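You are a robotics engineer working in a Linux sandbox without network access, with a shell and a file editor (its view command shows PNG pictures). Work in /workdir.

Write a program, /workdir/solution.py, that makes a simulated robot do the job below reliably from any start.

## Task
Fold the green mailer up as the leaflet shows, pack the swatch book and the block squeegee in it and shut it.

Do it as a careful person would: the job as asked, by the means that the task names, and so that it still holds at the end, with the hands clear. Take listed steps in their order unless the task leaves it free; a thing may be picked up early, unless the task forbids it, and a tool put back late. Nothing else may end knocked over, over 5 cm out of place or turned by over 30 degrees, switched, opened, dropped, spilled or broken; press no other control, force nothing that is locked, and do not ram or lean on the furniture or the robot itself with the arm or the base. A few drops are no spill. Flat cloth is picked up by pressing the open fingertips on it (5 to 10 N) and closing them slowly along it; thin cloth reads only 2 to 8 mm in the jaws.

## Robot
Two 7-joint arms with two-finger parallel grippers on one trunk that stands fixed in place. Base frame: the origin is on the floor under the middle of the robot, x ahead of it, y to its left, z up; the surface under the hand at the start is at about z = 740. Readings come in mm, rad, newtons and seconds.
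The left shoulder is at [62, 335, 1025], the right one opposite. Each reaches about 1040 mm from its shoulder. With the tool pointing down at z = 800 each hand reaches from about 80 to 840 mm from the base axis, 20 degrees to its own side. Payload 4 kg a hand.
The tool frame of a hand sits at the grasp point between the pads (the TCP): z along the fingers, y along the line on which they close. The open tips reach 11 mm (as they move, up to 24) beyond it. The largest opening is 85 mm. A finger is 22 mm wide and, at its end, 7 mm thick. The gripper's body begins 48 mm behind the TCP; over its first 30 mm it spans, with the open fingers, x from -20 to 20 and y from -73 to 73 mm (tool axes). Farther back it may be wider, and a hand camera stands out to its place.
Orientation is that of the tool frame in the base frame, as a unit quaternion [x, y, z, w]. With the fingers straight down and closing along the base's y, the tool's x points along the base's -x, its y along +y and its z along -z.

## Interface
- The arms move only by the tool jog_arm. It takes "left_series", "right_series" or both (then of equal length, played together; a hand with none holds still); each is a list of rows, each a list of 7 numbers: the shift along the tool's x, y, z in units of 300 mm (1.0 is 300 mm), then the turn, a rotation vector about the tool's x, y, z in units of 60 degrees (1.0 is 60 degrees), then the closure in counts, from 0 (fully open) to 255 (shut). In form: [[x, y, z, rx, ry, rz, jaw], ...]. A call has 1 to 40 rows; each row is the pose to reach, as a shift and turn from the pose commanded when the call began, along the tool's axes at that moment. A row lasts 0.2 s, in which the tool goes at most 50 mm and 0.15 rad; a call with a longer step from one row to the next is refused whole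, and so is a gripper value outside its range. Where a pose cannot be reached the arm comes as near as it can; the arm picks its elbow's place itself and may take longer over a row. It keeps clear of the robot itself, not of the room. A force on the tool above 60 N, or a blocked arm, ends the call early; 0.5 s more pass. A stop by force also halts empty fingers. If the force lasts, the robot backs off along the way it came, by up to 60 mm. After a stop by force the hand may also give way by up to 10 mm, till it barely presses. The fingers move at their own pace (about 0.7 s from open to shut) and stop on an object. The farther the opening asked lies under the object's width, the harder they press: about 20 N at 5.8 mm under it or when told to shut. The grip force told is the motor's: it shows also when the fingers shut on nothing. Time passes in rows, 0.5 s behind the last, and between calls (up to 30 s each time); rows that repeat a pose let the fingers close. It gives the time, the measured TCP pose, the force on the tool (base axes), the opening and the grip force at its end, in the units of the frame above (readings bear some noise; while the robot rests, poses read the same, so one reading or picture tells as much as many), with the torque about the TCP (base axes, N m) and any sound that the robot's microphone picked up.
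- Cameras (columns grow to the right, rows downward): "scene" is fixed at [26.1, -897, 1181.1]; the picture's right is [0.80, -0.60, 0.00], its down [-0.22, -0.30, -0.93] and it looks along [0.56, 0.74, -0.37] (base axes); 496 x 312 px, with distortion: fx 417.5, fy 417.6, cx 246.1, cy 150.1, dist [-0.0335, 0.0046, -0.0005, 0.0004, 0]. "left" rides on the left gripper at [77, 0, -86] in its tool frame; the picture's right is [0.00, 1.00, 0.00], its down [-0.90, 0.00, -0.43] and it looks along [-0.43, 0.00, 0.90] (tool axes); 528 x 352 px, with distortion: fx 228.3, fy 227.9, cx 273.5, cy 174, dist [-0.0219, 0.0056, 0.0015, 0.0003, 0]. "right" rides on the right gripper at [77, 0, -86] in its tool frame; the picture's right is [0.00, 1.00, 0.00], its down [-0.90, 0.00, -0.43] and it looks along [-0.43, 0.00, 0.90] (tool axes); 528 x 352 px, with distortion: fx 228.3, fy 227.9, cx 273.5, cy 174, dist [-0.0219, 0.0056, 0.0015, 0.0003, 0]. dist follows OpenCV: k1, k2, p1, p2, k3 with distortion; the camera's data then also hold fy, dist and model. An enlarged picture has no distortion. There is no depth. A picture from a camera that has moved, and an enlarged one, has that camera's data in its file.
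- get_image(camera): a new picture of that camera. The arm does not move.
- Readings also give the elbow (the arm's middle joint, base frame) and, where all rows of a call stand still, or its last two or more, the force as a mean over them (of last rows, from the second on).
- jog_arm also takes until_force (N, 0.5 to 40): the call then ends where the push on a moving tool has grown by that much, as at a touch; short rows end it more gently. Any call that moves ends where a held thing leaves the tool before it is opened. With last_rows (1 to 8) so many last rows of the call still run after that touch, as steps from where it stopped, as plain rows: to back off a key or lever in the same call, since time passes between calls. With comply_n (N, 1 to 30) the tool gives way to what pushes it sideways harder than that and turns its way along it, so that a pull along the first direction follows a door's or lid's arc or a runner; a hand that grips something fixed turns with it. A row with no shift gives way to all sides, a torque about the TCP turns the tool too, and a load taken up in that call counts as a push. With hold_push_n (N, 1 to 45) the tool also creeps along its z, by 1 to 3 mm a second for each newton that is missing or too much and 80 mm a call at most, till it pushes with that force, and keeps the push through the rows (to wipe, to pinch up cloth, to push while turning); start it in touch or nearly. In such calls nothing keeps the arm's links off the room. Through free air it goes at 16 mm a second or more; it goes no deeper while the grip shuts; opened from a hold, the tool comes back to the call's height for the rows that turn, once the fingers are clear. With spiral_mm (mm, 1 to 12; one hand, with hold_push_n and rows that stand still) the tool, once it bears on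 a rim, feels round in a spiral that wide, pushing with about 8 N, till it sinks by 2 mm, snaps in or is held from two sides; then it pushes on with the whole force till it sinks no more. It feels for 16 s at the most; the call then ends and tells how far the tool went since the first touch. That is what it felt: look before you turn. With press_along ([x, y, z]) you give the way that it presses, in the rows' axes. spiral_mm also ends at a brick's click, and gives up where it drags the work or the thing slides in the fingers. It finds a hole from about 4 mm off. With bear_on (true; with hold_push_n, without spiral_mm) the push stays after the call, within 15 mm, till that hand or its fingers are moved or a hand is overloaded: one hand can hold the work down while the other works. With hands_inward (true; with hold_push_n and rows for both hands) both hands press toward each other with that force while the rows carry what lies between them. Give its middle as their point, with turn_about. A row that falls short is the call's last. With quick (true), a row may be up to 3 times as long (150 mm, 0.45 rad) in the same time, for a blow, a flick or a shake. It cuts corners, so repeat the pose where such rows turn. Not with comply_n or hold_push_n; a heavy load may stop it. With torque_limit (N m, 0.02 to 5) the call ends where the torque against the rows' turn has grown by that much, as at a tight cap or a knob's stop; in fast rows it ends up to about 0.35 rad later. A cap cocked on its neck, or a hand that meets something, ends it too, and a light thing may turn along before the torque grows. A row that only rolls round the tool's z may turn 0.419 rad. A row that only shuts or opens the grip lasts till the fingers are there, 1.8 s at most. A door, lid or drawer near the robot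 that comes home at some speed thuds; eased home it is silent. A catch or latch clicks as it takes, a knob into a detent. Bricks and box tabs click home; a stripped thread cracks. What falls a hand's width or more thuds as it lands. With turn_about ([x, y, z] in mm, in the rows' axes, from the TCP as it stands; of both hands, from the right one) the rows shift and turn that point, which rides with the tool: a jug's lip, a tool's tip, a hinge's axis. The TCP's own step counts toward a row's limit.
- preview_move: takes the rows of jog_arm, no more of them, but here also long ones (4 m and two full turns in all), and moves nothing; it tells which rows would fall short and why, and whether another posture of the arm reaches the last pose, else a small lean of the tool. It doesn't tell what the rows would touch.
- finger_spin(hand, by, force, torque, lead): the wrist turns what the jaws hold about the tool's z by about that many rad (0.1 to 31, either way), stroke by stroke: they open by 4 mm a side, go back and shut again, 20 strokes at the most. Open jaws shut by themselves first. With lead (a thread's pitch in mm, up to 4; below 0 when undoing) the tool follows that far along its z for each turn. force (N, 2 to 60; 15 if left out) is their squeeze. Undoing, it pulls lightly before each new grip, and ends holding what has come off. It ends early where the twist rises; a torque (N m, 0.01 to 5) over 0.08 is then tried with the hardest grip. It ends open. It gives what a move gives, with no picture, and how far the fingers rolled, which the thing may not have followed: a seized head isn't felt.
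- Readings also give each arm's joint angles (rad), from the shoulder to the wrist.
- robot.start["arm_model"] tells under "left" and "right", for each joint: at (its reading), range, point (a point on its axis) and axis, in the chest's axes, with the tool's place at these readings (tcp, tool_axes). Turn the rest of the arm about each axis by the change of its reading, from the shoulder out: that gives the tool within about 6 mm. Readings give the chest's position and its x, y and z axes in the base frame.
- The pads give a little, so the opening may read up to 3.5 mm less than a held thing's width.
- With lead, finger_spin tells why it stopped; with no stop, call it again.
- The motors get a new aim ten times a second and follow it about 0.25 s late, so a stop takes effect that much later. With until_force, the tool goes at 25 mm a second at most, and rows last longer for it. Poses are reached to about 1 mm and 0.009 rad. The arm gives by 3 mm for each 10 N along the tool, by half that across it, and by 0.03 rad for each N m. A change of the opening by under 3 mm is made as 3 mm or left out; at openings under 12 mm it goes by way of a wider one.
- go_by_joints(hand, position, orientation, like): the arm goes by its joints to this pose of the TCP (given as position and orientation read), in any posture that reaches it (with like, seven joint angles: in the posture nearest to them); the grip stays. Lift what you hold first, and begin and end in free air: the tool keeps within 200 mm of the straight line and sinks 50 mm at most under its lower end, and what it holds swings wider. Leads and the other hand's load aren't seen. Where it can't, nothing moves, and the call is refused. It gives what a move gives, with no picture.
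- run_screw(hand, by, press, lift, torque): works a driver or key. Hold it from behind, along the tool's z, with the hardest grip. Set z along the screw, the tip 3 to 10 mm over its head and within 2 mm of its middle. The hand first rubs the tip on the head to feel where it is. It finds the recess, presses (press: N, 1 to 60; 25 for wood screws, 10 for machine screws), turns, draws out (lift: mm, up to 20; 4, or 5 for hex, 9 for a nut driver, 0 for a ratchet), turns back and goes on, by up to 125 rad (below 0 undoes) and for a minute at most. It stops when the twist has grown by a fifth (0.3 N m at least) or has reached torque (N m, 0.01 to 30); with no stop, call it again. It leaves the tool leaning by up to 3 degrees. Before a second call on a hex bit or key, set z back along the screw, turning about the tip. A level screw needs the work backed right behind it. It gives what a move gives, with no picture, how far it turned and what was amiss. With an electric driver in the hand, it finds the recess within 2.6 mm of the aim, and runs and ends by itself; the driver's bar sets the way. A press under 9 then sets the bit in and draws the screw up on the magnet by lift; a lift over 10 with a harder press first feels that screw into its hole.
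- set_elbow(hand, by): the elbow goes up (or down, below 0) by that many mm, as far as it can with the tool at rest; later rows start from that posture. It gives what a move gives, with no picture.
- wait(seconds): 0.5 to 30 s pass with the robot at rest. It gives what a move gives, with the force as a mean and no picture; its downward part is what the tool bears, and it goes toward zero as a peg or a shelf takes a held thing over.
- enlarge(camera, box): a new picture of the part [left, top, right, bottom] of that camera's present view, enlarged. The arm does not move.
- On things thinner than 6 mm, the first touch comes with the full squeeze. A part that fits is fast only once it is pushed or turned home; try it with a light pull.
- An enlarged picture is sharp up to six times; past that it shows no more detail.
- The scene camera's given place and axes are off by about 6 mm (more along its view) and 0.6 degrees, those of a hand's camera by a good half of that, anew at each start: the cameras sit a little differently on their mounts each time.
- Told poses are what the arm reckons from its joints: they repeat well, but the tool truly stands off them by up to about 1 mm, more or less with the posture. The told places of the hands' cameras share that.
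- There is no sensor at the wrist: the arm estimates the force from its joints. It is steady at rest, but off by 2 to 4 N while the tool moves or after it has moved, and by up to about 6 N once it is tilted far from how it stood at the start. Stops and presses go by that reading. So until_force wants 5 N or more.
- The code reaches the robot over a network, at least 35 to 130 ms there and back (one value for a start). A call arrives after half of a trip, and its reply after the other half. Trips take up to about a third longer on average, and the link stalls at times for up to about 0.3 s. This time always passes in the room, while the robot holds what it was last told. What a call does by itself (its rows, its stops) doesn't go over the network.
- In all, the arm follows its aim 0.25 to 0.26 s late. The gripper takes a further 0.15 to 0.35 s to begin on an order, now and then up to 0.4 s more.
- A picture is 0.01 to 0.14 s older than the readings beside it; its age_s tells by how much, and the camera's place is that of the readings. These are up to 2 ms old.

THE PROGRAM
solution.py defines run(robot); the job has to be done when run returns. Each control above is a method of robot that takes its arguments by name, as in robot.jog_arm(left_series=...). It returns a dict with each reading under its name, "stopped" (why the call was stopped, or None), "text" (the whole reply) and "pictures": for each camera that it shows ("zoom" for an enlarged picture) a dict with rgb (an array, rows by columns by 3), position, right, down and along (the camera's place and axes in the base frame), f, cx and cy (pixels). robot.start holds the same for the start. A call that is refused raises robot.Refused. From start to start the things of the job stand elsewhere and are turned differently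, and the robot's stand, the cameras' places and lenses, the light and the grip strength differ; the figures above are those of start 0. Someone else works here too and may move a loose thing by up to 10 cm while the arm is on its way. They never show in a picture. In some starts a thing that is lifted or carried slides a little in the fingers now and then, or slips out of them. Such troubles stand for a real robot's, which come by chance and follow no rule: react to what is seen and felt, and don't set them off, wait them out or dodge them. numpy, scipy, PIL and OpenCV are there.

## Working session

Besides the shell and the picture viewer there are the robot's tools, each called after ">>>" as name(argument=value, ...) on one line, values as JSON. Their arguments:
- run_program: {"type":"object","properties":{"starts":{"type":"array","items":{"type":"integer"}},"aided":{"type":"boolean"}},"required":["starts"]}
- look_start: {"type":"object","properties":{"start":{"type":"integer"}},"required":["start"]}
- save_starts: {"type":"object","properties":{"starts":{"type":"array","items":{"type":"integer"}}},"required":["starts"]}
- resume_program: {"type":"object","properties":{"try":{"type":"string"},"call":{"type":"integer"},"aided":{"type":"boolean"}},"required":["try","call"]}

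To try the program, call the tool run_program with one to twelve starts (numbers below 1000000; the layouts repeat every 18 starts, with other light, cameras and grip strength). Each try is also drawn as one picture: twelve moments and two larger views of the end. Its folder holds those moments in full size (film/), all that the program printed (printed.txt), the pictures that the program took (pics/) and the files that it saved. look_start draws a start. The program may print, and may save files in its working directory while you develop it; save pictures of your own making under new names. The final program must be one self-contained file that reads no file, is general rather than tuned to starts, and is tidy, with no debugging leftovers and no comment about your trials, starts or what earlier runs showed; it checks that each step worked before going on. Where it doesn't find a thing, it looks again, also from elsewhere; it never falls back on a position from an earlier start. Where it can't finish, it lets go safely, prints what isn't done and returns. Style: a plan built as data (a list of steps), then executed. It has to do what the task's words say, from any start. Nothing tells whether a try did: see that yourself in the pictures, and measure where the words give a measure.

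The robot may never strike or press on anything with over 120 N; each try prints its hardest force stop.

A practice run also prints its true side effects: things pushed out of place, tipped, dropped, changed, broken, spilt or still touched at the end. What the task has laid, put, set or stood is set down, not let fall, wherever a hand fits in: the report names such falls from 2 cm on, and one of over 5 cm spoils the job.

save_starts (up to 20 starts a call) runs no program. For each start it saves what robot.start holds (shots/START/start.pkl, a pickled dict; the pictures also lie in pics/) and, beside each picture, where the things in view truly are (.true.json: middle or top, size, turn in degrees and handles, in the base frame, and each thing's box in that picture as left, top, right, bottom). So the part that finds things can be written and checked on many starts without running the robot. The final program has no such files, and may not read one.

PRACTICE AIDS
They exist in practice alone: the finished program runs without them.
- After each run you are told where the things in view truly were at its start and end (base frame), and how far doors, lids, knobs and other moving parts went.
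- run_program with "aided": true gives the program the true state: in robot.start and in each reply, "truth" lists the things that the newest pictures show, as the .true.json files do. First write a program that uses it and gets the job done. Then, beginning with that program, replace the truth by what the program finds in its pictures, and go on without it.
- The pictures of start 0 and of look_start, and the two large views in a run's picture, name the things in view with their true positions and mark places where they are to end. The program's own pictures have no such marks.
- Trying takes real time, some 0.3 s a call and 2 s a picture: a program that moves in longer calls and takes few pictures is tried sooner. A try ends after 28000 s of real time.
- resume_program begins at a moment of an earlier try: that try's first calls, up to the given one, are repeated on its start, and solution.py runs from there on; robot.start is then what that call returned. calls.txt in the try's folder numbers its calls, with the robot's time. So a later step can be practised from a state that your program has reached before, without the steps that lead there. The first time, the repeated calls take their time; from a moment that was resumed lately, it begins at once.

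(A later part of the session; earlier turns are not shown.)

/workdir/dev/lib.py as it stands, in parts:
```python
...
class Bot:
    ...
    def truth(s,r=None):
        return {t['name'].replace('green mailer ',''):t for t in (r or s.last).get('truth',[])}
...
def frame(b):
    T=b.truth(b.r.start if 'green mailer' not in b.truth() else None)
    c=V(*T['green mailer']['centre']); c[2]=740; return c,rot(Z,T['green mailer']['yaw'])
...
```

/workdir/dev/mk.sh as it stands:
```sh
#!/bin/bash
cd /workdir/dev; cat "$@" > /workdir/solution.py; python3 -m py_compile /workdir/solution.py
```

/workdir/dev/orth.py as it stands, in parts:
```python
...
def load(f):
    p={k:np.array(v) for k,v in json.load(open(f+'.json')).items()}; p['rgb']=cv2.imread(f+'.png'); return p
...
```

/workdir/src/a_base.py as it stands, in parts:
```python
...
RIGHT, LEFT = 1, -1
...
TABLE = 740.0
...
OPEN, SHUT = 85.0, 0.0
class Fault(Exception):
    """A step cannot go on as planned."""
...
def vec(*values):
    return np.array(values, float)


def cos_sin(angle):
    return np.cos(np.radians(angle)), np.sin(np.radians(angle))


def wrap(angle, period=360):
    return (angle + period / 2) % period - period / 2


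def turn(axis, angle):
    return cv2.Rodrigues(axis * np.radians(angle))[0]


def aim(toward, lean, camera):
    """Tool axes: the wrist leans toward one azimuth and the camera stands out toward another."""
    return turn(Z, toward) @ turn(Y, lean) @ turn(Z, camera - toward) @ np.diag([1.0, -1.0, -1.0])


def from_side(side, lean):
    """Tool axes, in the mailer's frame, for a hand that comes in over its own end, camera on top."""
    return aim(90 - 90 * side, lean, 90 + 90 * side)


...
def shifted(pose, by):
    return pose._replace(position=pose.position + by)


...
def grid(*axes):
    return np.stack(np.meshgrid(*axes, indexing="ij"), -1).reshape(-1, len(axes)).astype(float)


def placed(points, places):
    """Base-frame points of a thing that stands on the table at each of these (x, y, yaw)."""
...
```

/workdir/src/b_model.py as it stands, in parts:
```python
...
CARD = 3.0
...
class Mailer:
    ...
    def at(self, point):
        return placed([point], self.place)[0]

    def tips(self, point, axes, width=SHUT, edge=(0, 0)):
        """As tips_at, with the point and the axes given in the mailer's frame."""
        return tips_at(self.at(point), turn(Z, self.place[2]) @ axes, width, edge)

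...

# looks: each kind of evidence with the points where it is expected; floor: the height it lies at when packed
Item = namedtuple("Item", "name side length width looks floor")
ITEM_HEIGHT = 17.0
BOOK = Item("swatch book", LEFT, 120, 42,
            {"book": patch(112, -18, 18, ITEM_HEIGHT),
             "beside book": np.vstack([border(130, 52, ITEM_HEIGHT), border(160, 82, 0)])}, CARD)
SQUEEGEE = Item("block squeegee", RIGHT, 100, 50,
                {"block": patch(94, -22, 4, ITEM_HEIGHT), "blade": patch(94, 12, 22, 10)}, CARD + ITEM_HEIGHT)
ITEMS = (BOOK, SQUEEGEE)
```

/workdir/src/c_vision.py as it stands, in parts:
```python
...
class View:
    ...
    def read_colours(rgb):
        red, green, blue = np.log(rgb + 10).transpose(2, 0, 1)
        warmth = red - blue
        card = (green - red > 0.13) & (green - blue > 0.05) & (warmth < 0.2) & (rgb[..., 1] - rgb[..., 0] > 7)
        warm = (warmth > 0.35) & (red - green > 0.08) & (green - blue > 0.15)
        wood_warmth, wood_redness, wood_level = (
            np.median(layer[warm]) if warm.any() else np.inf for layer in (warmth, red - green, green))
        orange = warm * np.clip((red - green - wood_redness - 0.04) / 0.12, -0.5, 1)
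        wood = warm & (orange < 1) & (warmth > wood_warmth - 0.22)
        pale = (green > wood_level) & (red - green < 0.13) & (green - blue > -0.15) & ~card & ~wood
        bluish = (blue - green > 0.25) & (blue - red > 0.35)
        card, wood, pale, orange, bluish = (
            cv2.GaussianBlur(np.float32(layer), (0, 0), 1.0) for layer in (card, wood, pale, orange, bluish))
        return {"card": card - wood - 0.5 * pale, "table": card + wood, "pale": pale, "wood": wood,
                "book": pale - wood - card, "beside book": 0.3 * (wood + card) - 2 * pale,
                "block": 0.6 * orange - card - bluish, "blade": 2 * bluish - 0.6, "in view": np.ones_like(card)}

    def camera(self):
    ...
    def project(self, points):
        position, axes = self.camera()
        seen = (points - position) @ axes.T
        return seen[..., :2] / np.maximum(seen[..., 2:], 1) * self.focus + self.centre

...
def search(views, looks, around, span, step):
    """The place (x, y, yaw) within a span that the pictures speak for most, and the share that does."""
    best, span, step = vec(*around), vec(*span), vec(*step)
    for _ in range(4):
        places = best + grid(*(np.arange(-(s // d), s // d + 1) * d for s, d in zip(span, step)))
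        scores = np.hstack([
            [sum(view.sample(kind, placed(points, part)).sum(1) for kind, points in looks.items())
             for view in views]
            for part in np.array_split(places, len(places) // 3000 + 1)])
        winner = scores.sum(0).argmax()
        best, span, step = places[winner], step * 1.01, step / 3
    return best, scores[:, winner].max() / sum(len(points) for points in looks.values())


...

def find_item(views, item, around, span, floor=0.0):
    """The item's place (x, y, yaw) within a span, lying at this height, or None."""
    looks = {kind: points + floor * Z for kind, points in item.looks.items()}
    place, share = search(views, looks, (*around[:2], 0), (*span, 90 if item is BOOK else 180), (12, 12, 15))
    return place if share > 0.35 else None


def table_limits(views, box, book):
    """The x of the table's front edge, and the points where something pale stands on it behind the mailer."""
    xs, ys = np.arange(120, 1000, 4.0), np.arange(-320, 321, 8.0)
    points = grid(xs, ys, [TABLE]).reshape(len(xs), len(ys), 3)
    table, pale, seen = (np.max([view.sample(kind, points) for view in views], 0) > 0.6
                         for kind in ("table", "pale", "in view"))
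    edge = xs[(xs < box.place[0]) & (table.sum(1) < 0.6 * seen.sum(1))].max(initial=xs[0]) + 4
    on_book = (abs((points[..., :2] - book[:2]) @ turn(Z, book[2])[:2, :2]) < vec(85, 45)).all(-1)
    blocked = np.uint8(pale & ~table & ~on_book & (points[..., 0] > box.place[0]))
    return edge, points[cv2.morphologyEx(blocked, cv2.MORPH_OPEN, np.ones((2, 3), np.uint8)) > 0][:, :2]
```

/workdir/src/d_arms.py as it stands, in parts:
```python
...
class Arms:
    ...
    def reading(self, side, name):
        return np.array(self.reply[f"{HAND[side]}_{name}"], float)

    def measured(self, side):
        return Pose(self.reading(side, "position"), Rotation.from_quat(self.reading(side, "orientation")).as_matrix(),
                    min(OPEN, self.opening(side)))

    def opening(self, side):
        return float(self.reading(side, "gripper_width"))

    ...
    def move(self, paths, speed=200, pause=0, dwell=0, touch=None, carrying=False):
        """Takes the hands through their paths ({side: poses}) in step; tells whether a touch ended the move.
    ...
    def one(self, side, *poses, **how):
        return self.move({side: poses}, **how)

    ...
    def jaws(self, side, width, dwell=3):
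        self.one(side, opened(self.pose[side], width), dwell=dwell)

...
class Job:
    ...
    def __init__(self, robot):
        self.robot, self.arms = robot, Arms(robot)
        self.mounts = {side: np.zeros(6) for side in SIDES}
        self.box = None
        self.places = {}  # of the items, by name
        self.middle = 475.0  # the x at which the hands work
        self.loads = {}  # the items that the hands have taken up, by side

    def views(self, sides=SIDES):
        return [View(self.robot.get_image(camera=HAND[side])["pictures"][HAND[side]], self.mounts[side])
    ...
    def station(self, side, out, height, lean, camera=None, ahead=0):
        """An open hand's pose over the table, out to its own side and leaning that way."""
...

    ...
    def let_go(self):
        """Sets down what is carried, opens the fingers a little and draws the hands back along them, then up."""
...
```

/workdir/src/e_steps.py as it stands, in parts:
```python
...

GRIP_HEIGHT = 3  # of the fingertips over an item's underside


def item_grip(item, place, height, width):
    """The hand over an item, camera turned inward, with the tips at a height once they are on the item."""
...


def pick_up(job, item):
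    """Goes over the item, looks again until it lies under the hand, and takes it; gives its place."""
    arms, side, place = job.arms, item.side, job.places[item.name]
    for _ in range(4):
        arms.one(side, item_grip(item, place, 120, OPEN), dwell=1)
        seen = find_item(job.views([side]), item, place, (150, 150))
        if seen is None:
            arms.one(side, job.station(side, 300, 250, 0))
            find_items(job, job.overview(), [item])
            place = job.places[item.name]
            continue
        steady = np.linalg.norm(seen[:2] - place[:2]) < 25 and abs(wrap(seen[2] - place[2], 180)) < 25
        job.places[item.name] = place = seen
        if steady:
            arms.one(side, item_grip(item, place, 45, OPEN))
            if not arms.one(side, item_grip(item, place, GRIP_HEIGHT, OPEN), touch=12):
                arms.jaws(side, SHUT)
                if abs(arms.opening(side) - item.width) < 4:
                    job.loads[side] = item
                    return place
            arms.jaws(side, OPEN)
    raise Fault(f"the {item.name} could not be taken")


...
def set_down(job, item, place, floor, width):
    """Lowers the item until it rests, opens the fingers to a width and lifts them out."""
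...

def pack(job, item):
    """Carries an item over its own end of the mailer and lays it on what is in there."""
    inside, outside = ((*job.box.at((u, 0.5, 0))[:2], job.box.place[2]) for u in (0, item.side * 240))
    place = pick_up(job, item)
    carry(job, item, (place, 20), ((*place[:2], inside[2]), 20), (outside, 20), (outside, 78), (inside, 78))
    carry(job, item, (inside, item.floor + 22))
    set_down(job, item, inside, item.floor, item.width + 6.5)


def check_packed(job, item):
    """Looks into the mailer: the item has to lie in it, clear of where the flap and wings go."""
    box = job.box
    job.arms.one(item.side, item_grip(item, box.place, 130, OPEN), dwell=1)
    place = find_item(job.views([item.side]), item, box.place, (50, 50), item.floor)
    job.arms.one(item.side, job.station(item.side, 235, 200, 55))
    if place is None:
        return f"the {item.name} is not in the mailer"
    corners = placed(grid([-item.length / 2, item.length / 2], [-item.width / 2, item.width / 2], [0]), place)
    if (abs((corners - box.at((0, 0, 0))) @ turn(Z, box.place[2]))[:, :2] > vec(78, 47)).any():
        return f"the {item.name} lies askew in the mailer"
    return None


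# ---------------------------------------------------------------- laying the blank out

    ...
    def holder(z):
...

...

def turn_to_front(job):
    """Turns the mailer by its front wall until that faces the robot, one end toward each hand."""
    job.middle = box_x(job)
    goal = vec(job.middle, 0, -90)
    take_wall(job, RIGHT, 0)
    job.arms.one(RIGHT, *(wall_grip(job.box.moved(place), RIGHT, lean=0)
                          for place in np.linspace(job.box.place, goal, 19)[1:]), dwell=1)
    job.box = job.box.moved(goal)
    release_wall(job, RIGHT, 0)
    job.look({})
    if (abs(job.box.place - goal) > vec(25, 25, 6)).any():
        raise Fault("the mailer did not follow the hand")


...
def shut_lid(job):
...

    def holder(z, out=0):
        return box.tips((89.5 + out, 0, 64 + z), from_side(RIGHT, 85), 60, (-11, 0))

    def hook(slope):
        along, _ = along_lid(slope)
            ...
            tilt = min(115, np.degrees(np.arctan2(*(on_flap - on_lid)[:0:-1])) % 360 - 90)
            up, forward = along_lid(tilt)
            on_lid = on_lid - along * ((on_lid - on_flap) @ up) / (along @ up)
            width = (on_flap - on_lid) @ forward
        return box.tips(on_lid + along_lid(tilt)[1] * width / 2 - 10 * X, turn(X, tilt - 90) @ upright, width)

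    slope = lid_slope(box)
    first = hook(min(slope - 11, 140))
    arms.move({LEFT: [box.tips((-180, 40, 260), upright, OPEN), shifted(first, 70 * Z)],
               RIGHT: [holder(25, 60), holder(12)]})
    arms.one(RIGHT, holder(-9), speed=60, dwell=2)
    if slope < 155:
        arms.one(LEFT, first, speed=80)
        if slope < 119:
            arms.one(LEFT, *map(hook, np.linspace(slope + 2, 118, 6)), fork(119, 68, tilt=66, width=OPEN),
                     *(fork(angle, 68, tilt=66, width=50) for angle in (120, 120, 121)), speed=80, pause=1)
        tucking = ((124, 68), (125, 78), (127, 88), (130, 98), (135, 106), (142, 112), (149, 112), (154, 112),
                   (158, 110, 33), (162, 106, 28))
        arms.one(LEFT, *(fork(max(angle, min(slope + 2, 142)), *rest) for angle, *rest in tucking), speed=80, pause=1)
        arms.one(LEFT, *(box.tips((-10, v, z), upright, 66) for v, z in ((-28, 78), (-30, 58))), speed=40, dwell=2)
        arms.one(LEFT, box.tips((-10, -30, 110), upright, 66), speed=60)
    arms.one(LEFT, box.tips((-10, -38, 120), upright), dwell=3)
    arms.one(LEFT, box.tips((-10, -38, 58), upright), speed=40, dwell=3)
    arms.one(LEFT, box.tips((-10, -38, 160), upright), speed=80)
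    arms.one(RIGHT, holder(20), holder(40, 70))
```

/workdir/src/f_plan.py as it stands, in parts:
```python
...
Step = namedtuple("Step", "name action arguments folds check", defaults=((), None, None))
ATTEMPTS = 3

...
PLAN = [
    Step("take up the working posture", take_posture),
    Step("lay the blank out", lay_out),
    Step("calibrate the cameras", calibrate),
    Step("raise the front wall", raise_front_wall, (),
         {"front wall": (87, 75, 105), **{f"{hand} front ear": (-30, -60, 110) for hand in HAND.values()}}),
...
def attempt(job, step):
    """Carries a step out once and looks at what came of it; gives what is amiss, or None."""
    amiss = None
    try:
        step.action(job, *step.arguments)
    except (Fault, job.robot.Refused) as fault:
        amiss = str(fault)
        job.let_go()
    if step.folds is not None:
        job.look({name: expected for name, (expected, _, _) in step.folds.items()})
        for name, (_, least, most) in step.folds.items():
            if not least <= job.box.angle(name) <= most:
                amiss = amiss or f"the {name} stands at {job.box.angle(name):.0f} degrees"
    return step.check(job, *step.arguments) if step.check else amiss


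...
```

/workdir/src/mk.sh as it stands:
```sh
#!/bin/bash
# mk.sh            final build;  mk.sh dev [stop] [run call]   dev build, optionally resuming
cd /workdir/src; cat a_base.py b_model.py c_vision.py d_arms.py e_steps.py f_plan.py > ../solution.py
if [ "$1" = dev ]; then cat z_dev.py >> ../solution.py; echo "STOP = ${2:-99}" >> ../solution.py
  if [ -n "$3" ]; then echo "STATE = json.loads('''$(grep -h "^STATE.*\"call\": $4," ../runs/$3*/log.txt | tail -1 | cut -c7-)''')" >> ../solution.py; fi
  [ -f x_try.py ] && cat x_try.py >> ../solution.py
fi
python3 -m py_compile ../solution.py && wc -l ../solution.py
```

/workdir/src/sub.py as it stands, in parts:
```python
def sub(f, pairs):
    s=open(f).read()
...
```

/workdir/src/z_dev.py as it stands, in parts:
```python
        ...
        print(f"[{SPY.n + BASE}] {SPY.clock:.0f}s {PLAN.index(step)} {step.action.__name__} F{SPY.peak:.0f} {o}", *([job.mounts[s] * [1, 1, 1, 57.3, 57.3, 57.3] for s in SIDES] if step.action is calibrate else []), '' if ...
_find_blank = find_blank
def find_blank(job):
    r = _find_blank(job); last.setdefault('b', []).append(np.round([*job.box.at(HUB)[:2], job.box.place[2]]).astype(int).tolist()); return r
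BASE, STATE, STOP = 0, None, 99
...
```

```bash
cd /workdir/src; cat sub.py; grep -E "^(23[2-9]) " ../runs/053_start8/log.txt | cut -c1-60,120-230; cp -r /workdir/src /workdir/dev/src_053
python3 - <<'E'
from sub import sub
sub('e_steps.py', [
("""        arms.one(LEFT, *(box.tips((-10, v, z), upright, 66) for v, z in ((-28, 78), (-30, 58))), speed=40, dwell=2)
        arms.one(LEFT, box.tips((-10, -30, 110), upright, 66), speed=60)
""",
"""        arms.one(LEFT, box.tips((-10, -33, 77), upright, 44), speed=40, dwell=1)  # wide jaws would let the flap out
        arms.one(LEFT, *(box.tips((-10, -38, z), upright, 58) for z in (76, 58)), speed=40, pause=2)
        arms.one(LEFT, box.tips((-10, -38, 110), upright, 58), speed=60)
"""),
("""def pack(job, item):
    \"\"\"Carries an item over its own end of the mailer and lays it on what is in there.\"\"\"
    inside, outside = ((*job.box.at((u, 0.5, 0))[:2], job.box.place[2]) for u in (0, item.side * 240))
    place = pick_up(job, item)
""",
"""def views_along_crossing(job, item):
    \"\"\"Pictures from over the mailer's middle, over the side wall that the item crosses and from outside that.\"\"\"
    views = []
    for u in (-10, 85, 180):
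        job.arms.one(item.side, job.box.tips((item.side * u, 45, 160), aim(0, 0, -90), OPEN), dwell=1)
        views += job.views([item.side])
    return views


def retrieve(job, item, spot):
    \"\"\"If a lost item lies in the mailer or against it, takes it with narrow jaws and lays it on a free spot.\"\"\"
    arms, side, box = job.arms, item.side, job.box
    fallen = find_fallen(views_along_crossing(job, item), item, box.at((side * 90, 0, 0)))
    if fallen is None or (abs(box.local(fallen.place)) > vec(215, 170)).any():
        return
    place, sag, width = fallen.place, fallen.height - fallen.floor - ITEM_HEIGHT / 2, item.width + 14
    depth = fallen.floor + GRIP_HEIGHT + max(0, sag - 8)
    arms.one(side, *(item_grip(item, place, height, width) for height in (170, 80 + sag)))
    arms.one(side, item_grip(item, place, depth, width), touch=12)
    arms.jaws(side, SHUT)
    if abs(arms.opening(side) - item.width) > 4:
        raise Fault(f"the fallen {item.name} could not be taken")
    job.loads[side] = item
    carry(job, item, (place, CROSSING_HEIGHT + sag), (spot, CROSSING_HEIGHT + sag), (spot, 15 + sag))
    set_down(job, item, spot, 0, OPEN)
    job.places[item.name] = vec(*spot)


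def pack(job, item):
    \"\"\"Carries an item over its own end of the mailer and lays it on what is in there.\"\"\"
    inside, outside = ((*job.box.at((u, 0.5, 0))[:2], job.box.place[2]) for u in (0, item.side * 240))
    if item.name in job.begun:
        retrieve(job, item, outside)
    place = pick_up(job, item)
    job.begun.add(item.name)
"""),
("""(outside, 20), (outside, 78), (inside, 78))""", """(outside, 20),
          (outside, CROSSING_HEIGHT), (inside, CROSSING_HEIGHT))"""),
("""GRIP_HEIGHT = 3  # of the fingertips over an item's underside
""", """GRIP_HEIGHT = 3  # of the fingertips over an item's underside
CROSSING_HEIGHT = 78  # of an item's underside as it passes over a wall
"""),
("""    if (abs((corners - box.at((0, 0, 0))) @ turn(Z, box.place[2]))[:, :2] > vec(78, 47)).any():""",
 """    if (abs(box.local(corners)) > vec(78, 47)).any():"""),
])
sub('b_model.py', [
("""    def tips(self, point, axes, width=SHUT, edge=(0, 0)):
        \"\"\"As tips_at""", """    def local(self, points):
        \"\"\"The u and v of points in the base frame.\"\"\"
        return (points[..., :2] - self.place[:2]) @ turn(Z, self.place[2])[:2, :2]

    def tips(self, point, axes, width=SHUT, edge=(0, 0)):
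        \"\"\"As tips_at"""),
])
sub('d_arms.py', [
("""        self.loads = {}  # the items that the hands have taken up, by side
""", """        self.loads = {}  # the items that the hands have taken up, by side
        self.begun = set()  # the names of the items that have been on their way into the mailer
"""),
])
sub('c_vision.py', [
('''that the pictures speak for most, and the share that does."""''', '''that the pictures speak for most, and how well each one does."""'''),
("""    return best, scores[:, winner].max() / sum(len(points) for points in looks.values())""",
 """    return best, scores[:, winner] / sum(len(points) for points in looks.values())"""),
('''def find_item(views, item, around, span, floor=0.0):
    """The item's place (x, y, yaw) within a span, lying at this height, or None."""
    looks = {kind: points + floor * Z for kind, points in item.looks.items()}
    place, share = search(views, looks, (*around[:2], 0), (*span, 90 if item is BOOK else 180), (12, 12, 15))
    return place if share > 0.35 else None
''', '''Sighting = namedtuple("Sighting", "place floor height shares")  # height: of the item's middle


def sight_item(views, item, around, span, floor, pitch=0):
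    """The likeliest place within a span for an item that is pitched so, its lower end on a floor this high."""
    cos, sin = cos_sin(abs(pitch))
    height = floor + (item.length * sin + ITEM_HEIGHT * cos) / 2
    looks = {kind: (points - ITEM_HEIGHT / 2 * Z) @ turn(Y, pitch) + height * Z for kind, points in item.looks.items()}
    place, shares = search(views, looks, (*around[:2], 0), (*span, 90 if item is BOOK else 180), (12, 12, 15))
    return Sighting(place, floor, height, shares)


def find_item(views, item, around, span, floor=0.0):
    """The item's place (x, y, yaw) within a span, lying flat at this height, or None."""
    sighting = sight_item(views, item, around, span, floor)
    return sighting.place if sighting.shares.max() > 0.35 else None


def find_fallen(views, item, around):
    """The sighting of an item that may lie at any level of the mailer or lean on a wall, or None."""
    best = max((sight_item(views, item, around, (110, 170), floor, pitch)
                for floor in {CARD, item.floor} for pitch in range(-72, 73, 12)), key=lambda seen: seen.shares.sum())
    return best if best.shares.max() > 0.35 else None
'''),
])
sub('f_plan.py', [
("""    return step.check(job, *step.arguments) if step.check else amiss""",
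 """    return amiss or (step.check(job, *step.arguments) if step.check else None)"""),
("ATTEMPTS = 3", "ATTEMPTS = 4"),
])
E
cat > x_try.py <<'E'
DROPS = {BOOK.name: [135, 105, 80, 50, 15], SQUEEGEE.name: [125, 100, 75, 45, 10]}
_carry, _ff = carry, find_fallen
def tr(item):
    t = SPY.truth.get(item.name); b = JOB.box
    return f"true uv{b.local(vec(*t['centre']))} z{t['centre'][2]-740:.0f} yaw{wrap(t['yaw']-b.place[2],180):.0f} tilt{t['tilt']:.0f}"
def find_fallen(views, item, around):
    t0 = time.process_time(); r = _ff(views, item, around)
    print('  seen', *([f"uv{JOB.box.local(r.place)} z{r.height:.0f} fl{r.floor:.0f} yaw{wrap(r.place[2]-JOB.box.place[2],180):.0f} sh{np.round(r.shares*100)}"] if r else [None]), tr(item), f'{time.process_time()-t0:.0f}s call', SPY.n + BASE)
    return r
def carry(job, item, *stops):
    global JOB; JOB = job
    if len(stops) == 5 and DROPS[item.name]:
        u = DROPS[item.name].pop(0); print('drop', item.name, u)
        _carry(job, item, *stops[:4])
        g = lambda u, w: item_grip(item, (*job.box.at((item.side * u, .5, 0))[:2], job.box.place[2]), 81, w)
        job.arms.one(item.side, g(u, SHUT), g(max(0, u - 55), item.width + 10), speed=150)
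        job.arms.jaws(item.side, SHUT)
        raise Fault('emulated slip')
    _carry(job, item, *stops)
ATTEMPTS = 9
E
./mk.sh dev 12 053_start8 212
```

```text
def sub(f, pairs):
    s=open(f).read()
    for a,b in pairs:
        assert s.count(a)>=1, a
        s=s.replace(a,b)
    open(f,'w').write(s)
232 pick_up t=434.7 l [475. 244. 947.] F[-1.7  1.6  0.7] w85-383.7  763.2] F[-0.4 -0.9  1.8] w85.1 q[-0.59, 1.03, -0.88, 1.59, 0.92, 0.98, 2.54]
233 jaws t=436.9 l [475. 244. 947.] F[-1.7  1.6  0.6] w85.1 3.6  764. ] F[-0.7 -0.7  1.9] w49.9 q[-0.59, 1.03, -0.88, 1.59, 0.92, 0.98, 2.54]
234 carry t=440.9 l [475.  243.9 947. ] F[-1.3  1.7  0.5] w8 -280.8  783.8] F[-0.2 -2.6  1.3] w12.4 q[-0.23, 0.76, -0.52, 1.84, 0.57, 0.7, 0.97]
235 jaws t=442.9 l [475. 244. 947.] F[-1.5  1.7  0.4] w85.1 0.5  784. ] F[ 0.4 -2.   0.7] w32.9 q[-0.23, 0.76, -0.52, 1.84, 0.57, 0.7, 0.97]
236 let_go t=445.6 l [475. 244. 947.] F[-1.4  2.   0.3] w85.340.8  963.6] F[ 1.9 -1.3  0.9] w32.9 q[-0.49, 0.48, -0.7, 1.63, 0.34, 1.15, 1.31]
237 views_from t=447.8 l [475. 244. 947.] F[-1.2  1.9  0.4] .8 -244.3  946.4] F[ 2.8 -1.4  3.4] w85.1 q[-1.01, 0.92, -1.05, 1.8, -0.23, 0.93, 1.85]
1374 ../solution.py
```

>>> resume_program(try="053_start8", call=212, aided=true)

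```text
start 8: the program ran to its end; ended at 948 s after 291 calls; force stops 0; side effects: swatch fan was dropped, not set down; swatch book was let fall 7 cm into its place; picture: runs/057_start8/film.png
truly, at the start (base frame, mm): green mailer middle [342.0, -21.0, 741.0], turned -90.0 degrees; swatch book middle [384.0, 346.0, 749.0], turned 43.0 degrees; green mailer inside top [346.0, -21.0, 743.0], turned -90.0 degrees; block squeegee middle [552.0, -261.0, 748.0], turned 166.0 degrees; green mailer left lid wing middle [515.0, 83.0, 741.0], turned to 0.0 degrees (shut 90.0, open 0.0); green mailer left back ear middle [427.0, 94.0, 741.0], turned to 0.0 degrees (shut 90.0, open 0.0); green mailer right lid wing middle [515.0, -125.0, 741.0], turned to 0.0 degrees (shut 90.0, open 0.0); green mailer right back ear middle [427.0, -136.0, 741.0], turned to 0.0 degrees (shut 90.0, open 0.0); green mailer left inner wall middle [341.0, 170.0, 741.0], turned to 0.0 degrees (shut 90.0, open 0.0); green mailer right inner wall middle [342.0, -212.0, 741.0], turned to 0.0 degrees (shut 90.0, open 0.0); green mailer left wall top middle [341.0, 137.0, 741.0], turned to 0.0 degrees (shut 90.0, open 0.0); green mailer right wall top middle [342.0, -179.0, 741.0], turned to 0.0 degrees (shut 90.0, open 0.0); green mailer right outer wall middle [342.0, -145.0, 741.0], turned to -0.0 degrees (shut 90.0, open 0.0); green mailer left outer wall middle [341.0, 103.0, 741.0], turned to -0.0 degrees (shut 90.0, open 0.0); green mailer lid middle [514.0, -21.0, 741.0], turned to -0.0 degrees (shut 90.0, open 0.0); green mailer back wall middle [429.0, -21.0, 741.0], turned to -0.0 degrees (shut 90.0, open 0.0)
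truly, at the end (base frame, mm): green mailer middle [454.0, 52.0, 741.0], turned -91.0 degrees; swatch book middle [451.0, 52.0, 752.0], turned 89.0 degrees; green mailer inside top [458.0, 52.0, 743.0], turned -91.0 degrees; block squeegee middle [483.0, 30.0, 763.0], turned 89.0 degrees; green mailer left lid wing middle [545.0, 155.0, 848.0], turned to -0.3 degrees (shut 90.0, open 0.0); green mailer left wall top middle [456.0, 143.0, 802.0], turned to 92.8 degrees (shut 90.0, open 0.0); green mailer left outer wall middle [456.0, 146.0, 772.0], turned to 89.6 degrees (shut 90.0, open 0.0); green mailer left back ear middle [488.0, 142.0, 771.0], turned to 89.5 degrees (shut 90.0, open 0.0); green mailer left inner wall middle [456.0, 139.0, 772.0], turned to 86.5 degrees (shut 90.0, open 0.0); green mailer left front ear middle [424.0, 143.0, 771.0], turned to 89.5 degrees (shut 90.0, open 0.0); green mailer right lid wing middle [541.0, -54.0, 848.0], turned to 0.1 degrees (shut 90.0, open 0.0); green mailer tuck flap middle [589.0, 50.0, 915.0], turned to 3.2 degrees (shut 90.0, open 0.0); green mailer lid middle [543.0, 51.0, 848.0], turned to -34.3 degrees (shut 90.0, open 0.0); green mailer right wall top middle [452.0, -38.0, 802.0], turned to 94.0 degrees (shut 90.0, open 0.0); green mailer back wall middle [511.0, 51.0, 772.0], turned to 89.3 degrees (shut 90.0, open 0.0); green mailer right outer wall middle [452.0, -41.0, 772.0], turned to 89.6 degrees (shut 90.0, open 0.0)
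truly, parts that move: green mailer left lid wing turns from 90 (shut) to 0 (open) degrees: 0 at the start, -0.6 to 3.1 on the way, -0.3 at the end; green mailer left back ear turns from 90 (shut) to 0 (open) degrees: 0 at the start, -78.2 to 172 on the way, 89.5 at the end; green mailer right lid wing turns from 90 (shut) to 0 (open) degrees: 0 at the start, 0 to 0.3 on the way, 0.1 at the end; green mailer right back ear turns from 90 (shut) to 0 (open) degrees: 0 at the start, -78.2 to 172 on the way, 89.5 at the end; green mailer left inner wall turns from 90 (shut) to 0 (open) degrees: 0 at the start, 0 to 107.2 on the way, 86.5 at the end; green mailer right inner wall turns from 90 (shut) to 0 (open) degrees: 0 at the start, 0 to 108.8 on the way, 85.3 at the end; green mailer left wall top turns from 90 (shut) to 0 (open) degrees: 0 at the start, -0.4 to 99 on the way, 92.8 at the end; green mailer right wall top turns from 90 (shut) to 0 (open) degrees: 0 at the start, 0 to 99.1 on the way, 94 at the end
drop swatch book 135
pack the swatch book: emulated slip
  seen uv[-20.7   0.1] z12 fl3 yaw1 sh[61. 62. 48.] true uv[-21.7  -0.7] z12 yaw-0 tilt0 1s call 231
drop swatch book 105
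pack the swatch book: emulated slip
  seen uv[-43.3   2.7] z35 fl3 yaw-2 sh[61. 59. 49.] true uv[-39.9  -0.3] z43 yaw-0 tilt33 1s call 257
drop swatch book 80
pack the swatch book: emulated slip
  seen uv[-19.4  -1.7] z12 fl3 yaw0 sh[63. 62. 52.] true uv[-18.4  -2.6] z12 yaw-0 tilt0 1s call 283
pack the swatch book: the load slipped out of the fingers
  seen uv[-20.3  -5.7] z12 fl3 yaw5 sh[60. 62. 48.] true uv[-20.4  -5.9] z12 yaw4 tilt0 1s call 298
drop swatch book 50
pack the swatch book: emulated slip
  seen uv[-20.2  -1.4] z12 fl3 yaw1 sh[59. 61. 47.] true uv[-22.   -1.6] z12 yaw-0 tilt0 1s call 324
drop swatch book 15
pack the swatch book: emulated slip
  seen uv[3.8 0.4] z12 fl3 yaw-0 sh[63. 63. 60.] true uv[ 3.7 -0.8] z12 yaw-0 tilt0 1s call 350
drop block squeegee 125
pack the block squeegee: the load slipped out of the fingers
  seen uv[271.8  45.1] z68 fl20 yaw33 sh[ 5. 89. 85.] true uv[354.4  64.3] z8 yaw-0 tilt0 4s call 390
drop block squeegee 100
pack the block squeegee: emulated slip
  seen uv[37.6 21. ] z53 fl3 yaw-57 sh[81. 86. 79.] true uv[25.4 28.6] z24 yaw-0 tilt34 4s call 411
pack the block squeegee: the fallen block squeegee could not be taken
  seen uv[50.  20.1] z53 fl3 yaw-59 sh[71. 89. 83.] true uv[23.4 29.5] z23 yaw-0 tilt32 4s call 425
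pack the block squeegee: the fallen block squeegee could not be taken
  seen uv[50.3 19.8] z53 fl3 yaw-60 sh[70. 91. 84.] true uv[23.4 29.2] z24 yaw-1 tilt32 4s call 439
pack the block squeegee: the fallen block squeegee could not be taken
  seen uv[49.9 19.8] z53 fl3 yaw-60 sh[72. 90. 84.] true uv[23.5 29.3] z24 yaw-1 tilt32 4s call 453
pack the block squeegee: the fallen block squeegee could not be taken
  seen uv[49.8 19.5] z53 fl3 yaw-60 sh[73. 90. 85.] true uv[23.  29.1] z23 yaw-0 tilt32 4s call 467
pack the block squeegee: the fallen block squeegee could not be taken
  seen uv[50.2 20. ] z53 fl3 yaw-59 sh[71. 90. 82.] true uv[22.9 29.1] z23 yaw-0 tilt32 4s call 481
pack the block squeegee: the fallen block squeegee could not be taken
  seen uv[50.6 19.9] z53 fl3 yaw-59 sh[71. 89. 85.] true uv[22.4 29. ] z23 yaw-0 tilt32 4s call 495
pack the block squeegee: the fallen block squeegee could not be taken
Gave up: it failed 9 times. at pack the block squeegee
```

```bash
cd /workdir/src
python3 - <<'E'
from sub import sub
s=open('c_vision.py').read()
a=s.index('Sighting = namedtuple'); b=s.index('def table_limits')
s=s[:a]+'''Sighting = namedtuple("Sighting", "place floor pitch roll corners share")


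def sight_item(views, item, around, span, floor, pitch=0, roll=0):
    """The likeliest place within a span for an item that is tilted so, its lowest corner on a floor this high."""
    def tilted(points):
        return points @ turn(X, roll) @ turn(Y, pitch)

    corners = tilted(grid([-0.5, 0.5], [-0.5, 0.5], [0, 1]) * vec(item.length, item.width, ITEM_HEIGHT))
    rise = (floor - corners[:, 2].min()) * Z - corners.mean(0) * vec(1, 1, 0)
    looks = {kind: tilted(points) + rise for kind, points in item.looks.items()}
    place, share = search(views, looks, (*around[:2], 0), (*span, 90 if item is BOOK else 180), (12, 12, 15))
    return Sighting(place, floor, pitch, roll, placed(corners + rise, place), share)


def find_item(views, item, around, span):
    """The place (x, y, yaw) within a span of an item that lies flat on the table, or None."""
    sighting = sight_item(views, item, around, span, 0)
    return sighting.place if sighting.share > 0.35 else None


def find_at_mailer(views, item, box):
    """The sighting of an item that lies in the mailer or at its own end of it, flat or propped up, or None."""
    def covered(sighting):
        total = 0
        for view in views:
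            mask = np.zeros(view.greenness.shape, np.uint8)
            cv2.fillConvexPoly(mask, cv2.convexHull(np.int32(view.project(sighting.corners))), 1)
            total += (view.evidence[item.colour] * mask).sum()
        return total * (0.95 if sighting.pitch or sighting.roll else 1)

    postures = [(floor, pitch, 0) for floor in {CARD, item.floor} for pitch in range(-72, 73, 12)]
    postures += [(CARD, 0, roll) for roll in (-32, 32)]
    around = box.at((item.side * 120, 0, 0))
    best = max((sight_item(views, item, around, (150, 250), *posture) for posture in postures), key=covered)
    return best if best.share > 0.35 and (abs(box.local(best.place)) < vec(200, 140)).all() else None


'''+s[b:]
open('c_vision.py','w').write(s)
sub('c_vision.py', [
('''that the pictures speak for most, and how well each one does."""''', '''that the pictures speak for most, and the share that does."""'''),
("""    return best, scores[:, winner] / sum(""", """    return best, scores[:, winner].max() / sum("""),
('''"blade": 2 * bluish - 0.6, "in view": np.ones_like(card)}''', '''"blade": 2 * bluish - 0.6,
                "squeegee": 2 * np.maximum(orange, bluish) - 1, "in view": np.ones_like(card)}'''),
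])
sub('b_model.py', [
("""# looks: each kind of evidence with the points where it is expected; floor: the height it lies at when packed
Item = namedtuple("Item", "name side length width looks floor")""",
"""# colour: the evidence for any part of it; looks: each kind of evidence with the points where it is expected
# floor: the height at which it lies when packed
Item = namedtuple("Item", "name side length width colour looks floor")"""),
('LEFT, 120, 42,\n', 'LEFT, 120, 42, "book",\n'), ('RIGHT, 100, 50,\n', 'RIGHT, 100, 50, "squeegee",\n'),
])
s=open('e_steps.py').read()
a=s.index('def views_along_crossing'); b=s.index('# ---------------------------------------------------------------- laying')
s=s[:a]+'''def look_inside(job, item):
    """Sights an item from over the mailer's middle, from over the wall that it crosses and from outside that."""
    views = []
    for u in (-10, 85, 180):
        job.arms.one(item.side, job.box.tips((item.side * u, 45, 160), aim(0, 0, -90), OPEN), dwell=1)
        views += job.views([item.side])
    return find_at_mailer(views, item, job.box)


def take_fallen(job, item, fallen):
    """Takes an item that lies near a wall or leans on one, with narrow jaws; gives how far one end hangs down."""
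    arms, width = job.arms, item.width + 14
    sag = item.length / 2 * cos_sin(abs(fallen.pitch))[1]
    arms.one(item.side, *(item_grip(item, fallen.place, height, width) for height in (170, 80 + sag)))
    arms.one(item.side, item_grip(item, fallen.place, fallen.floor + GRIP_HEIGHT + max(0, sag - 10), width), touch=12)
    if not grasp(job, item):
        raise Fault(f"the fallen {item.name} could not be taken")
    return sag


def slide_free(job, item, fallen):
    """Slides an item away from the wall with a fingertip; if it has tipped off the book, that makes way first."""
    arms, box = job.arms, job.box
    u, v = box.local(fallen.place)
    way = np.sign(v)
    strokes = [((u, v), (0, 0), fallen.floor)]
    if item is SQUEEGEE and fallen.floor == CARD:
        strokes = [((0, -way * 11), (0, 4 - way * 39), CARD), ((u, way * 30), (0, 4 + way * 23), CARD)]
    bear_on_wall(job, -item.side)
    for start, end, floor in strokes:
        over, pressing = ([box.tips((*point, floor + ITEM_HEIGHT + z), aim(0, 0, -90)) for point in (start, end)]
                          for z in (0, -4))
        arms.one(item.side, shifted(over[0], 130 * Z), shifted(over[0], 25 * Z))
        arms.one(item.side, *pressing, over[1], speed=30, pause=1)
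        arms.one(item.side, shifted(over[1], 130 * Z))
    leave_wall(job, -item.side)


def pack(job, item):
    """Carries an item over its own end of the mailer and lays it on what is in there; takes a lost one up again."""
    box = job.box
    inside, outside = (vec(*box.at((u, 0.5, 0))[:2], box.place[2]) for u in (0, item.side * 240))
    fallen = look_inside(job, item) if item.name in job.begun else None
    job.begun.add(item.name)
    level_inside = fallen and not fallen.pitch and abs(box.local(fallen.place)[0]) < 60
    if level_inside and (fallen.roll or fallen.floor != item.floor or abs(box.local(fallen.place)[1]) > 12):
        return slide_free(job, item, fallen)
    if level_inside:
        take_fallen(job, item, fallen)
        way = [(fallen.place, item.floor + 10)]
    else:
        if fallen:
            sag = take_fallen(job, item, fallen)
            carry(job, item, (fallen.place, CROSSING + sag), (outside, CROSSING + sag), (outside, 15 + sag))
            set_down(job, item, outside, 0, OPEN)
            job.places[item.name] = outside
        place = pick_up(job, item)
        way = [(place, 20), ((*place[:2], inside[2]), 20), (outside, 20), (outside, CROSSING), (inside, CROSSING)]
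    carry(job, item, *way, (inside, item.floor + 18))
    set_down(job, item, inside, item.floor, item.width + 6.5)


def check_packed(job, item):
    """Looks into the mailer: the item has to lie in it, clear of where the lid, its flap and its wings go."""
    seen = look_inside(job, item)
    job.arms.one(item.side, job.station(item.side, 235, 200, 55))
    if seen is None:
        return f"the {item.name} is not in the mailer"
    u, v = job.box.local(seen.corners).T
    if abs(u).max() > 79 or v.min() < -49 or seen.corners[:, 2].max() > TABLE + 58:
        return f"the {item.name} lies askew in the mailer"
    return None


'''+s[b:]
open('e_steps.py','w').write(s)
sub('e_steps.py', [
("CROSSING_HEIGHT = 78  # of an item's underside", "CROSSING = 78  # the height of an item's underside"),
('''def pick_up(job, item):''', '''def grasp(job, item):
    """Shuts the fingers; tells whether they hold the item by its sides."""
    job.arms.jaws(item.side, SHUT)
    if abs(job.arms.opening(item.side) - item.width) < 4:
        job.loads[item.side] = item
    return item.side in job.loads


def pick_up(job, item):'''),
('''            if not arms.one(side, item_grip(item, place, GRIP_HEIGHT, OPEN), touch=12):
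                arms.jaws(side, SHUT)
                if abs(arms.opening(side) - item.width) < 4:
                    job.loads[side] = item
                    return place
''', '''            if not arms.one(side, item_grip(item, place, GRIP_HEIGHT, OPEN), touch=12) and grasp(job, item):
                return place
'''),
('''def turn_to_front(job):''', '''def over_side_wall(box, side, z, out=0):
    return box.tips((side * (89.5 + out), 0, 64 + z), from_side(side, 85), 60, (-11, 0))


def bear_on_wall(job, side):
    """Holds the mailer down by the top of a side wall, with the hand lying level and out of the other one's way."""
    job.arms.one(side, over_side_wall(job.box, side, 25, 60), over_side_wall(job.box, side, 12))
    job.arms.one(side, over_side_wall(job.box, side, -9), speed=60, dwell=2)


def leave_wall(job, side):
    job.arms.one(side, over_side_wall(job.box, side, 20), over_side_wall(job.box, side, 40, 70))


def turn_to_front(job):'''),
('''    def holder(z, out=0):
        return box.tips((89.5 + out, 0, 64 + z), from_side(RIGHT, 85), 60, (-11, 0))

''', ''),
('''    arms.move({LEFT: [box.tips((-180, 40, 260), upright, OPEN), shifted(first, 70 * Z)],
               RIGHT: [holder(25, 60), holder(12)]})
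    arms.one(RIGHT, holder(-9), speed=60, dwell=2)
''', '''    bear_on_wall(job, RIGHT)
    arms.one(LEFT, box.tips((-180, 40, 260), upright, OPEN), shifted(first, 70 * Z))
'''),
('''    arms.one(RIGHT, holder(20), holder(40, 70))
''', '''    leave_wall(job, RIGHT)
'''),
])
sub('z_dev.py', [
("_find_blank = find_blank\n", """_fam = find_at_mailer
def find_at_mailer(views, item, b):
    r = _fam(views, item, b); t = SPY.truth.get(item.name)
    print('     seen', *([f"uv{b.local(r.place)} z{r.corners[:,2].mean()-740:.0f} fl{r.floor:.0f} p{r.pitch} r{r.roll} yaw{wrap(r.place[2]-b.place[2],180):.0f} sh{r.share:.2f}"] if r else [None]),
          *([f"true uv{b.local(vec(*t['centre']))} z{t['centre'][2]-740:.0f} yaw{wrap(t['yaw']-b.place[2],180):.0f} tilt{t['tilt']:.0f}"] if t else []), file=STEPS, flush=True)
    return r
_find_blank = find_blank
"""),
])
E
cat > x_try.py <<'E'
DROPS = {BOOK.name: [165, 110], SQUEEGEE.name: [175, 150, 125, 100, 75]}
_carry = carry
def carry(job, item, *stops):
    if len(stops) == 6 and DROPS[item.name]:
        u = DROPS[item.name].pop(0); print('drop', item.name, u, file=STEPS)
        _carry(job, item, *stops[:4])
        g = lambda u, w: item_grip(item, (*job.box.at((item.side * u, .5, 0))[:2], job.box.place[2]), 81, w)
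        job.arms.one(item.side, g(u, SHUT), g(max(0, u - 55), item.width + 10), speed=150)
        job.arms.jaws(item.side, SHUT)
        raise Fault('emulated slip')
    _carry(job, item, *stops)
ATTEMPTS = 9
E
./mk.sh dev 15 053_start8 212
```

```text
1421 ../solution.py
```

>>> resume_program(try="053_start8", call=212, aided=true)

```text
start 8: the program ran to its end; ended at 990 s after 281 calls; force stops 0; side effects: none; picture: runs/058_start8/film.png
truly, at the start (base frame, mm): green mailer middle [342.0, -21.0, 741.0], turned -90.0 degrees; swatch book middle [384.0, 346.0, 749.0], turned 43.0 degrees; green mailer inside top [346.0, -21.0, 743.0], turned -90.0 degrees; block squeegee middle [552.0, -261.0, 748.0], turned 166.0 degrees; green mailer left lid wing middle [515.0, 83.0, 741.0], turned to 0.0 degrees (shut 90.0, open 0.0); green mailer left back ear middle [427.0, 94.0, 741.0], turned to 0.0 degrees (shut 90.0, open 0.0); green mailer right lid wing middle [515.0, -125.0, 741.0], turned to 0.0 degrees (shut 90.0, open 0.0); green mailer right back ear middle [427.0, -136.0, 741.0], turned to 0.0 degrees (shut 90.0, open 0.0); green mailer left inner wall middle [341.0, 170.0, 741.0], turned to 0.0 degrees (shut 90.0, open 0.0); green mailer right inner wall middle [342.0, -212.0, 741.0], turned to 0.0 degrees (shut 90.0, open 0.0); green mailer left wall top middle [341.0, 137.0, 741.0], turned to 0.0 degrees (shut 90.0, open 0.0); green mailer right wall top middle [342.0, -179.0, 741.0], turned to 0.0 degrees (shut 90.0, open 0.0); green mailer right outer wall middle [342.0, -145.0, 741.0], turned to -0.0 degrees (shut 90.0, open 0.0); green mailer left outer wall middle [341.0, 103.0, 741.0], turned to -0.0 degrees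 (shut 90.0, open 0.0); green mailer lid middle [514.0, -21.0, 741.0], turned to -0.0 degrees (shut 90.0, open 0.0); green mailer back wall middle [429.0, -21.0, 741.0], turned to -0.0 degrees (shut 90.0, open 0.0)
truly, at the end (base frame, mm): green mailer right wall top middle [476.0, -96.0, 802.0], turned to 92.9 degrees (shut 90.0, open 0.0); green mailer left wall top middle [469.0, 85.0, 802.0], turned to 92.2 degrees (shut 90.0, open 0.0); green mailer right outer wall middle [477.0, -99.0, 772.0], turned to 89.6 degrees (shut 90.0, open 0.0); green mailer right lid wing middle [477.0, -88.0, 778.0], turned to 89.0 degrees (shut 90.0, open 0.0); green mailer right inner wall middle [476.0, -92.0, 772.0], turned to 86.4 degrees (shut 90.0, open 0.0); green mailer left outer wall middle [469.0, 88.0, 772.0], turned to 89.6 degrees (shut 90.0, open 0.0); green mailer left lid wing middle [470.0, 76.0, 778.0], turned to 90.8 degrees (shut 90.0, open 0.0); green mailer left inner wall middle [469.0, 81.0, 772.0], turned to 87.2 degrees (shut 90.0, open 0.0); green mailer lid middle [473.0, -5.0, 800.0], turned to 91.4 degrees (shut 90.0, open 0.0); green mailer front wall middle [416.0, -8.0, 772.0], turned to 89.4 degrees (shut 90.0, open 0.0); green mailer back wall middle [529.0, -3.0, 772.0], turned to 91.0 degrees (shut 90.0, open 0.0); leaflet middle [823.0, 108.0, 873.0], turned -91.0 degrees
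truly, parts that move: green mailer left lid wing turns from 90 (shut) to 0 (open) degrees: 0 at the start, -0.6 to 172 on the way, 90.8 at the end; green mailer left back ear turns from 90 (shut) to 0 (open) degrees: 0 at the start, 0 to 89.5 on the way, 89.5 at the end; green mailer right lid wing turns from 90 (shut) to 0 (open) degrees: 0 at the start, -0.5 to 172 on the way, 89 at the end; green mailer right back ear turns from 90 (shut) to 0 (open) degrees: 0 at the start, 0 to 89.5 on the way, 89.5 at the end; green mailer left inner wall turns from 90 (shut) to 0 (open) degrees: 0 at the start, 0 to 87.2 on the way, 87.2 at the end; green mailer right inner wall turns from 90 (shut) to 0 (open) degrees: 0 at the start, 0 to 86.9 on the way, 86.4 at the end; green mailer left wall top turns from 90 (shut) to 0 (open) degrees: 0 at the start, 0 to 93.1 on the way, 92.2 at the end; green mailer right wall top turns from 90 (shut) to 0 (open) degrees: 0 at the start, 0 to 93.9 on the way, 92.9 at the end
pack the swatch book: emulated slip
pack the swatch book: emulated slip
pack the block squeegee: the load slipped out of the fingers
pack the block squeegee: emulated slip
pack the block squeegee: the fallen block squeegee could not be taken
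pack the block squeegee: the fallen block squeegee could not be taken
pack the block squeegee: the load slipped out of the fingers
pack the block squeegee: the load slipped out of the fingers
pack the block squeegee: emulated slip
DONE
```

```bash
cd /workdir/runs; cut -c1-200 $(ls -d 058*)/steps.txt
```

```text
drop swatch book 165
[225] 423s 11 pack F4 [471.4  -2.1 -88.5] e[0.4 0.9 0.5] n274 m[0.034]  !! emulated slip
     seen uv[-144.9    0.2] z45 fl3 p-36 r0 yaw1 sh0.61 true uv[-145.1    1.5] z40 yaw-1 tilt33
drop swatch book 110
[251] 472s 11 pack F5 [471.4  -2.2 -88.4] e[0.4 0.8 0.6] n279 m[0.035]  !! emulated slip
     seen uv[-39.1   0.4] z45 fl3 p-36 r0 yaw-0 sh0.62 true uv[-40.2   0.7] z43 yaw-1 tilt34
     seen uv[1.9 0.6] z12 fl3 p0 r0 yaw0 sh0.63 true uv[ 2.1 -0.2] z12 yaw0 tilt0
[283] 532s 11 pack F5 [471.1  -1.9 -88.2] e[ 0.1  0.1 -0.2] n300 m[0.036]  
drop block squeegee 175
    77 carry stopped in row 16 (right hand): the held thing left the tool; the commanded
[294] 551s 12 pack F3 [471.1  -1.6 -88.2] e[ 0.1  0.4 -0.2] n296 m[0.037]  !! the load slipped out of the fingers
     seen None true uv[379.2  78.7] z8 yaw-2 tilt0
drop block squeegee 150
[315] 592s 12 pack F4 [471.1  -1.5 -88.1] e[ 0.1  0.5 -0.1] n275 m[0.038]  !! emulated slip
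     seen uv[155.4  -4.3] z31 fl3 p24 r0 yaw1 sh0.92 true uv[152.4  -4. ] z8 yaw0 tilt0
[329] 626s 12 pack F9 [471.1  -1.3 -88.1] e[ 0.1  0.7 -0.1] n267 m[0.039]  !! the fallen block squeegee could not be taken
     seen uv[152.7 -19.3] z31 fl3 p24 r0 yaw0 sh0.92 true uv[153.1 -21.1] z8 yaw1 tilt0
[343] 659s 12 pack F6 [471.1  -1.3 -88.1] e[ 0.1  0.7 -0.1] n269 m[0.038]  !! the fallen block squeegee could not be taken
     seen uv[152.6 -10.4] z12 fl3 p0 r0 yaw1 sh0.97 true uv[152.4 -11.1] z8 yaw1 tilt0
drop block squeegee 125
    150 carry stopped in row 5 (right hand): the held thing left the tool; the commanded 
[367] 707s 12 pack F8 [471.2  -1.5 -88.1] e[ 0.2  0.5 -0.1] n293 m[0.038]  !! the load slipped out of the fingers
     seen None true uv[238.6   1. ] z8 yaw2 tilt0
drop block squeegee 100
    167 carry stopped in row 5 (right hand): the held thing left the tool; the commanded 
[384] 744s 12 pack F4 [471.2  -1.4 -88.1] e[ 0.2  0.6 -0.1] n306 m[0.037]  !! the load slipped out of the fingers
     seen None true uv[237.3  16. ] z8 yaw-11 tilt0
drop block squeegee 75
[403] 785s 12 pack F4 [471.1  -1.6 -88.1] e[ 0.1  0.4 -0.1] n311 m[0.048]  !! emulated slip
     seen uv[25.8  3.6] z28 fl20 p0 r0 yaw-2 sh0.97 true uv[26.5  3. ] z29 yaw-2 tilt0
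     seen uv[0.9 0.9] z28 fl20 p0 r0 yaw0 sh0.98 true uv[1.3 0.6] z29 yaw0 tilt0
[426] 843s 12 pack F4 [471.3  -1.7 -88.1] e[ 0.3  0.3 -0.1] n305 m[0.051]  
[438] 876s 13 fold_flap F6 [473.2  -3.4 -87.8] e[0.2 0.6 0.2] n294 m[0.064]  l=-12/-18 f=61/66 
[477] 955s 14 fold_wings F7 [472.7  -4.7 -87.7] e[-0.3  1.3  0.3] n318 m[0.064]  l=-13/-18 rw=83/86 lw=89/91 
[493] 990s 15 shut_lid F19 [472.7  -4.9 -87.5] e[-0.3  0.1  0.5] n453 m[0.013]  l=89/91 f=88/88 
```

```bash
cd /workdir/src; cat > x_try.py <<'E'
def cycles(job):
    arms = job.arms
    for item, n in ((SQUEEGEE, 7), (BOOK, 4)):
      for k in range(n):
        try:
            place = pick_up(job, item); o = f"{item.name[:6]} w{arms.opening(item.side)} f{arms.reading(item.side,'grasp_force')}:"
            mid = vec(470, -item.side * 290, 90)
            for p, h in ((place, 20), (mid, 20), (mid, 60), (mid + vec(60, 0, 0), 60), (mid, 60), (mid, 20)):
                try: carry(job, item, (p, h))
                finally:
                    job.views([item.side]); t = SPY.truth[item.name]; m = arms.measured(item.side)
                    o += f" {np.round((vec(*t['centre']) - m.position) @ m.axes).astype(int).tolist()}t{t['tilt']:.0f}w{arms.opening(item.side):.0f}".replace(', ', ',')
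            set_down(job, item, mid, 0, OPEN); job.places[item.name] = mid
        except Fault as f:
            o += ' SLIP'; job.let_go()
        print(o)
PLAN[11] = PLAN[11]._replace(action=cycles, arguments=(), folds=None, check=None)
E
./mk.sh dev 11 053_start8 212; python3 - <<'E'
import json,glob
for f in sorted(glob.glob('/workdir/shots/0/*scene*.true.json')+glob.glob('/workdir/shots/0/pics/*right*.true.json'))[:1]:
    for t in json.load(open(f)) if isinstance(json.load(open(f)),list) else json.load(open(f))['things']:
        if 'sque' in t['name'] or 'book' in t['name']: print(t)
E
```

```text
1426 ../solution.py
{'name': 'swatch book', 'centre': [506.0, 265.0, 749.0], 'size': [120.0, 42.0, 17.0], 'yaw': -53.0, 'tilt': 0, 'foot_top_z': [740.0, 757.0]}
{'name': 'block squeegee', 'centre': [504.0, -495.0, 748.0], 'size': [100.0, 50.0, 17.0], 'yaw': -44.0, 'tilt': 0, 'foot_top_z': [740.0, 757.0], 'box': [194, 92, 260, 160]}
```

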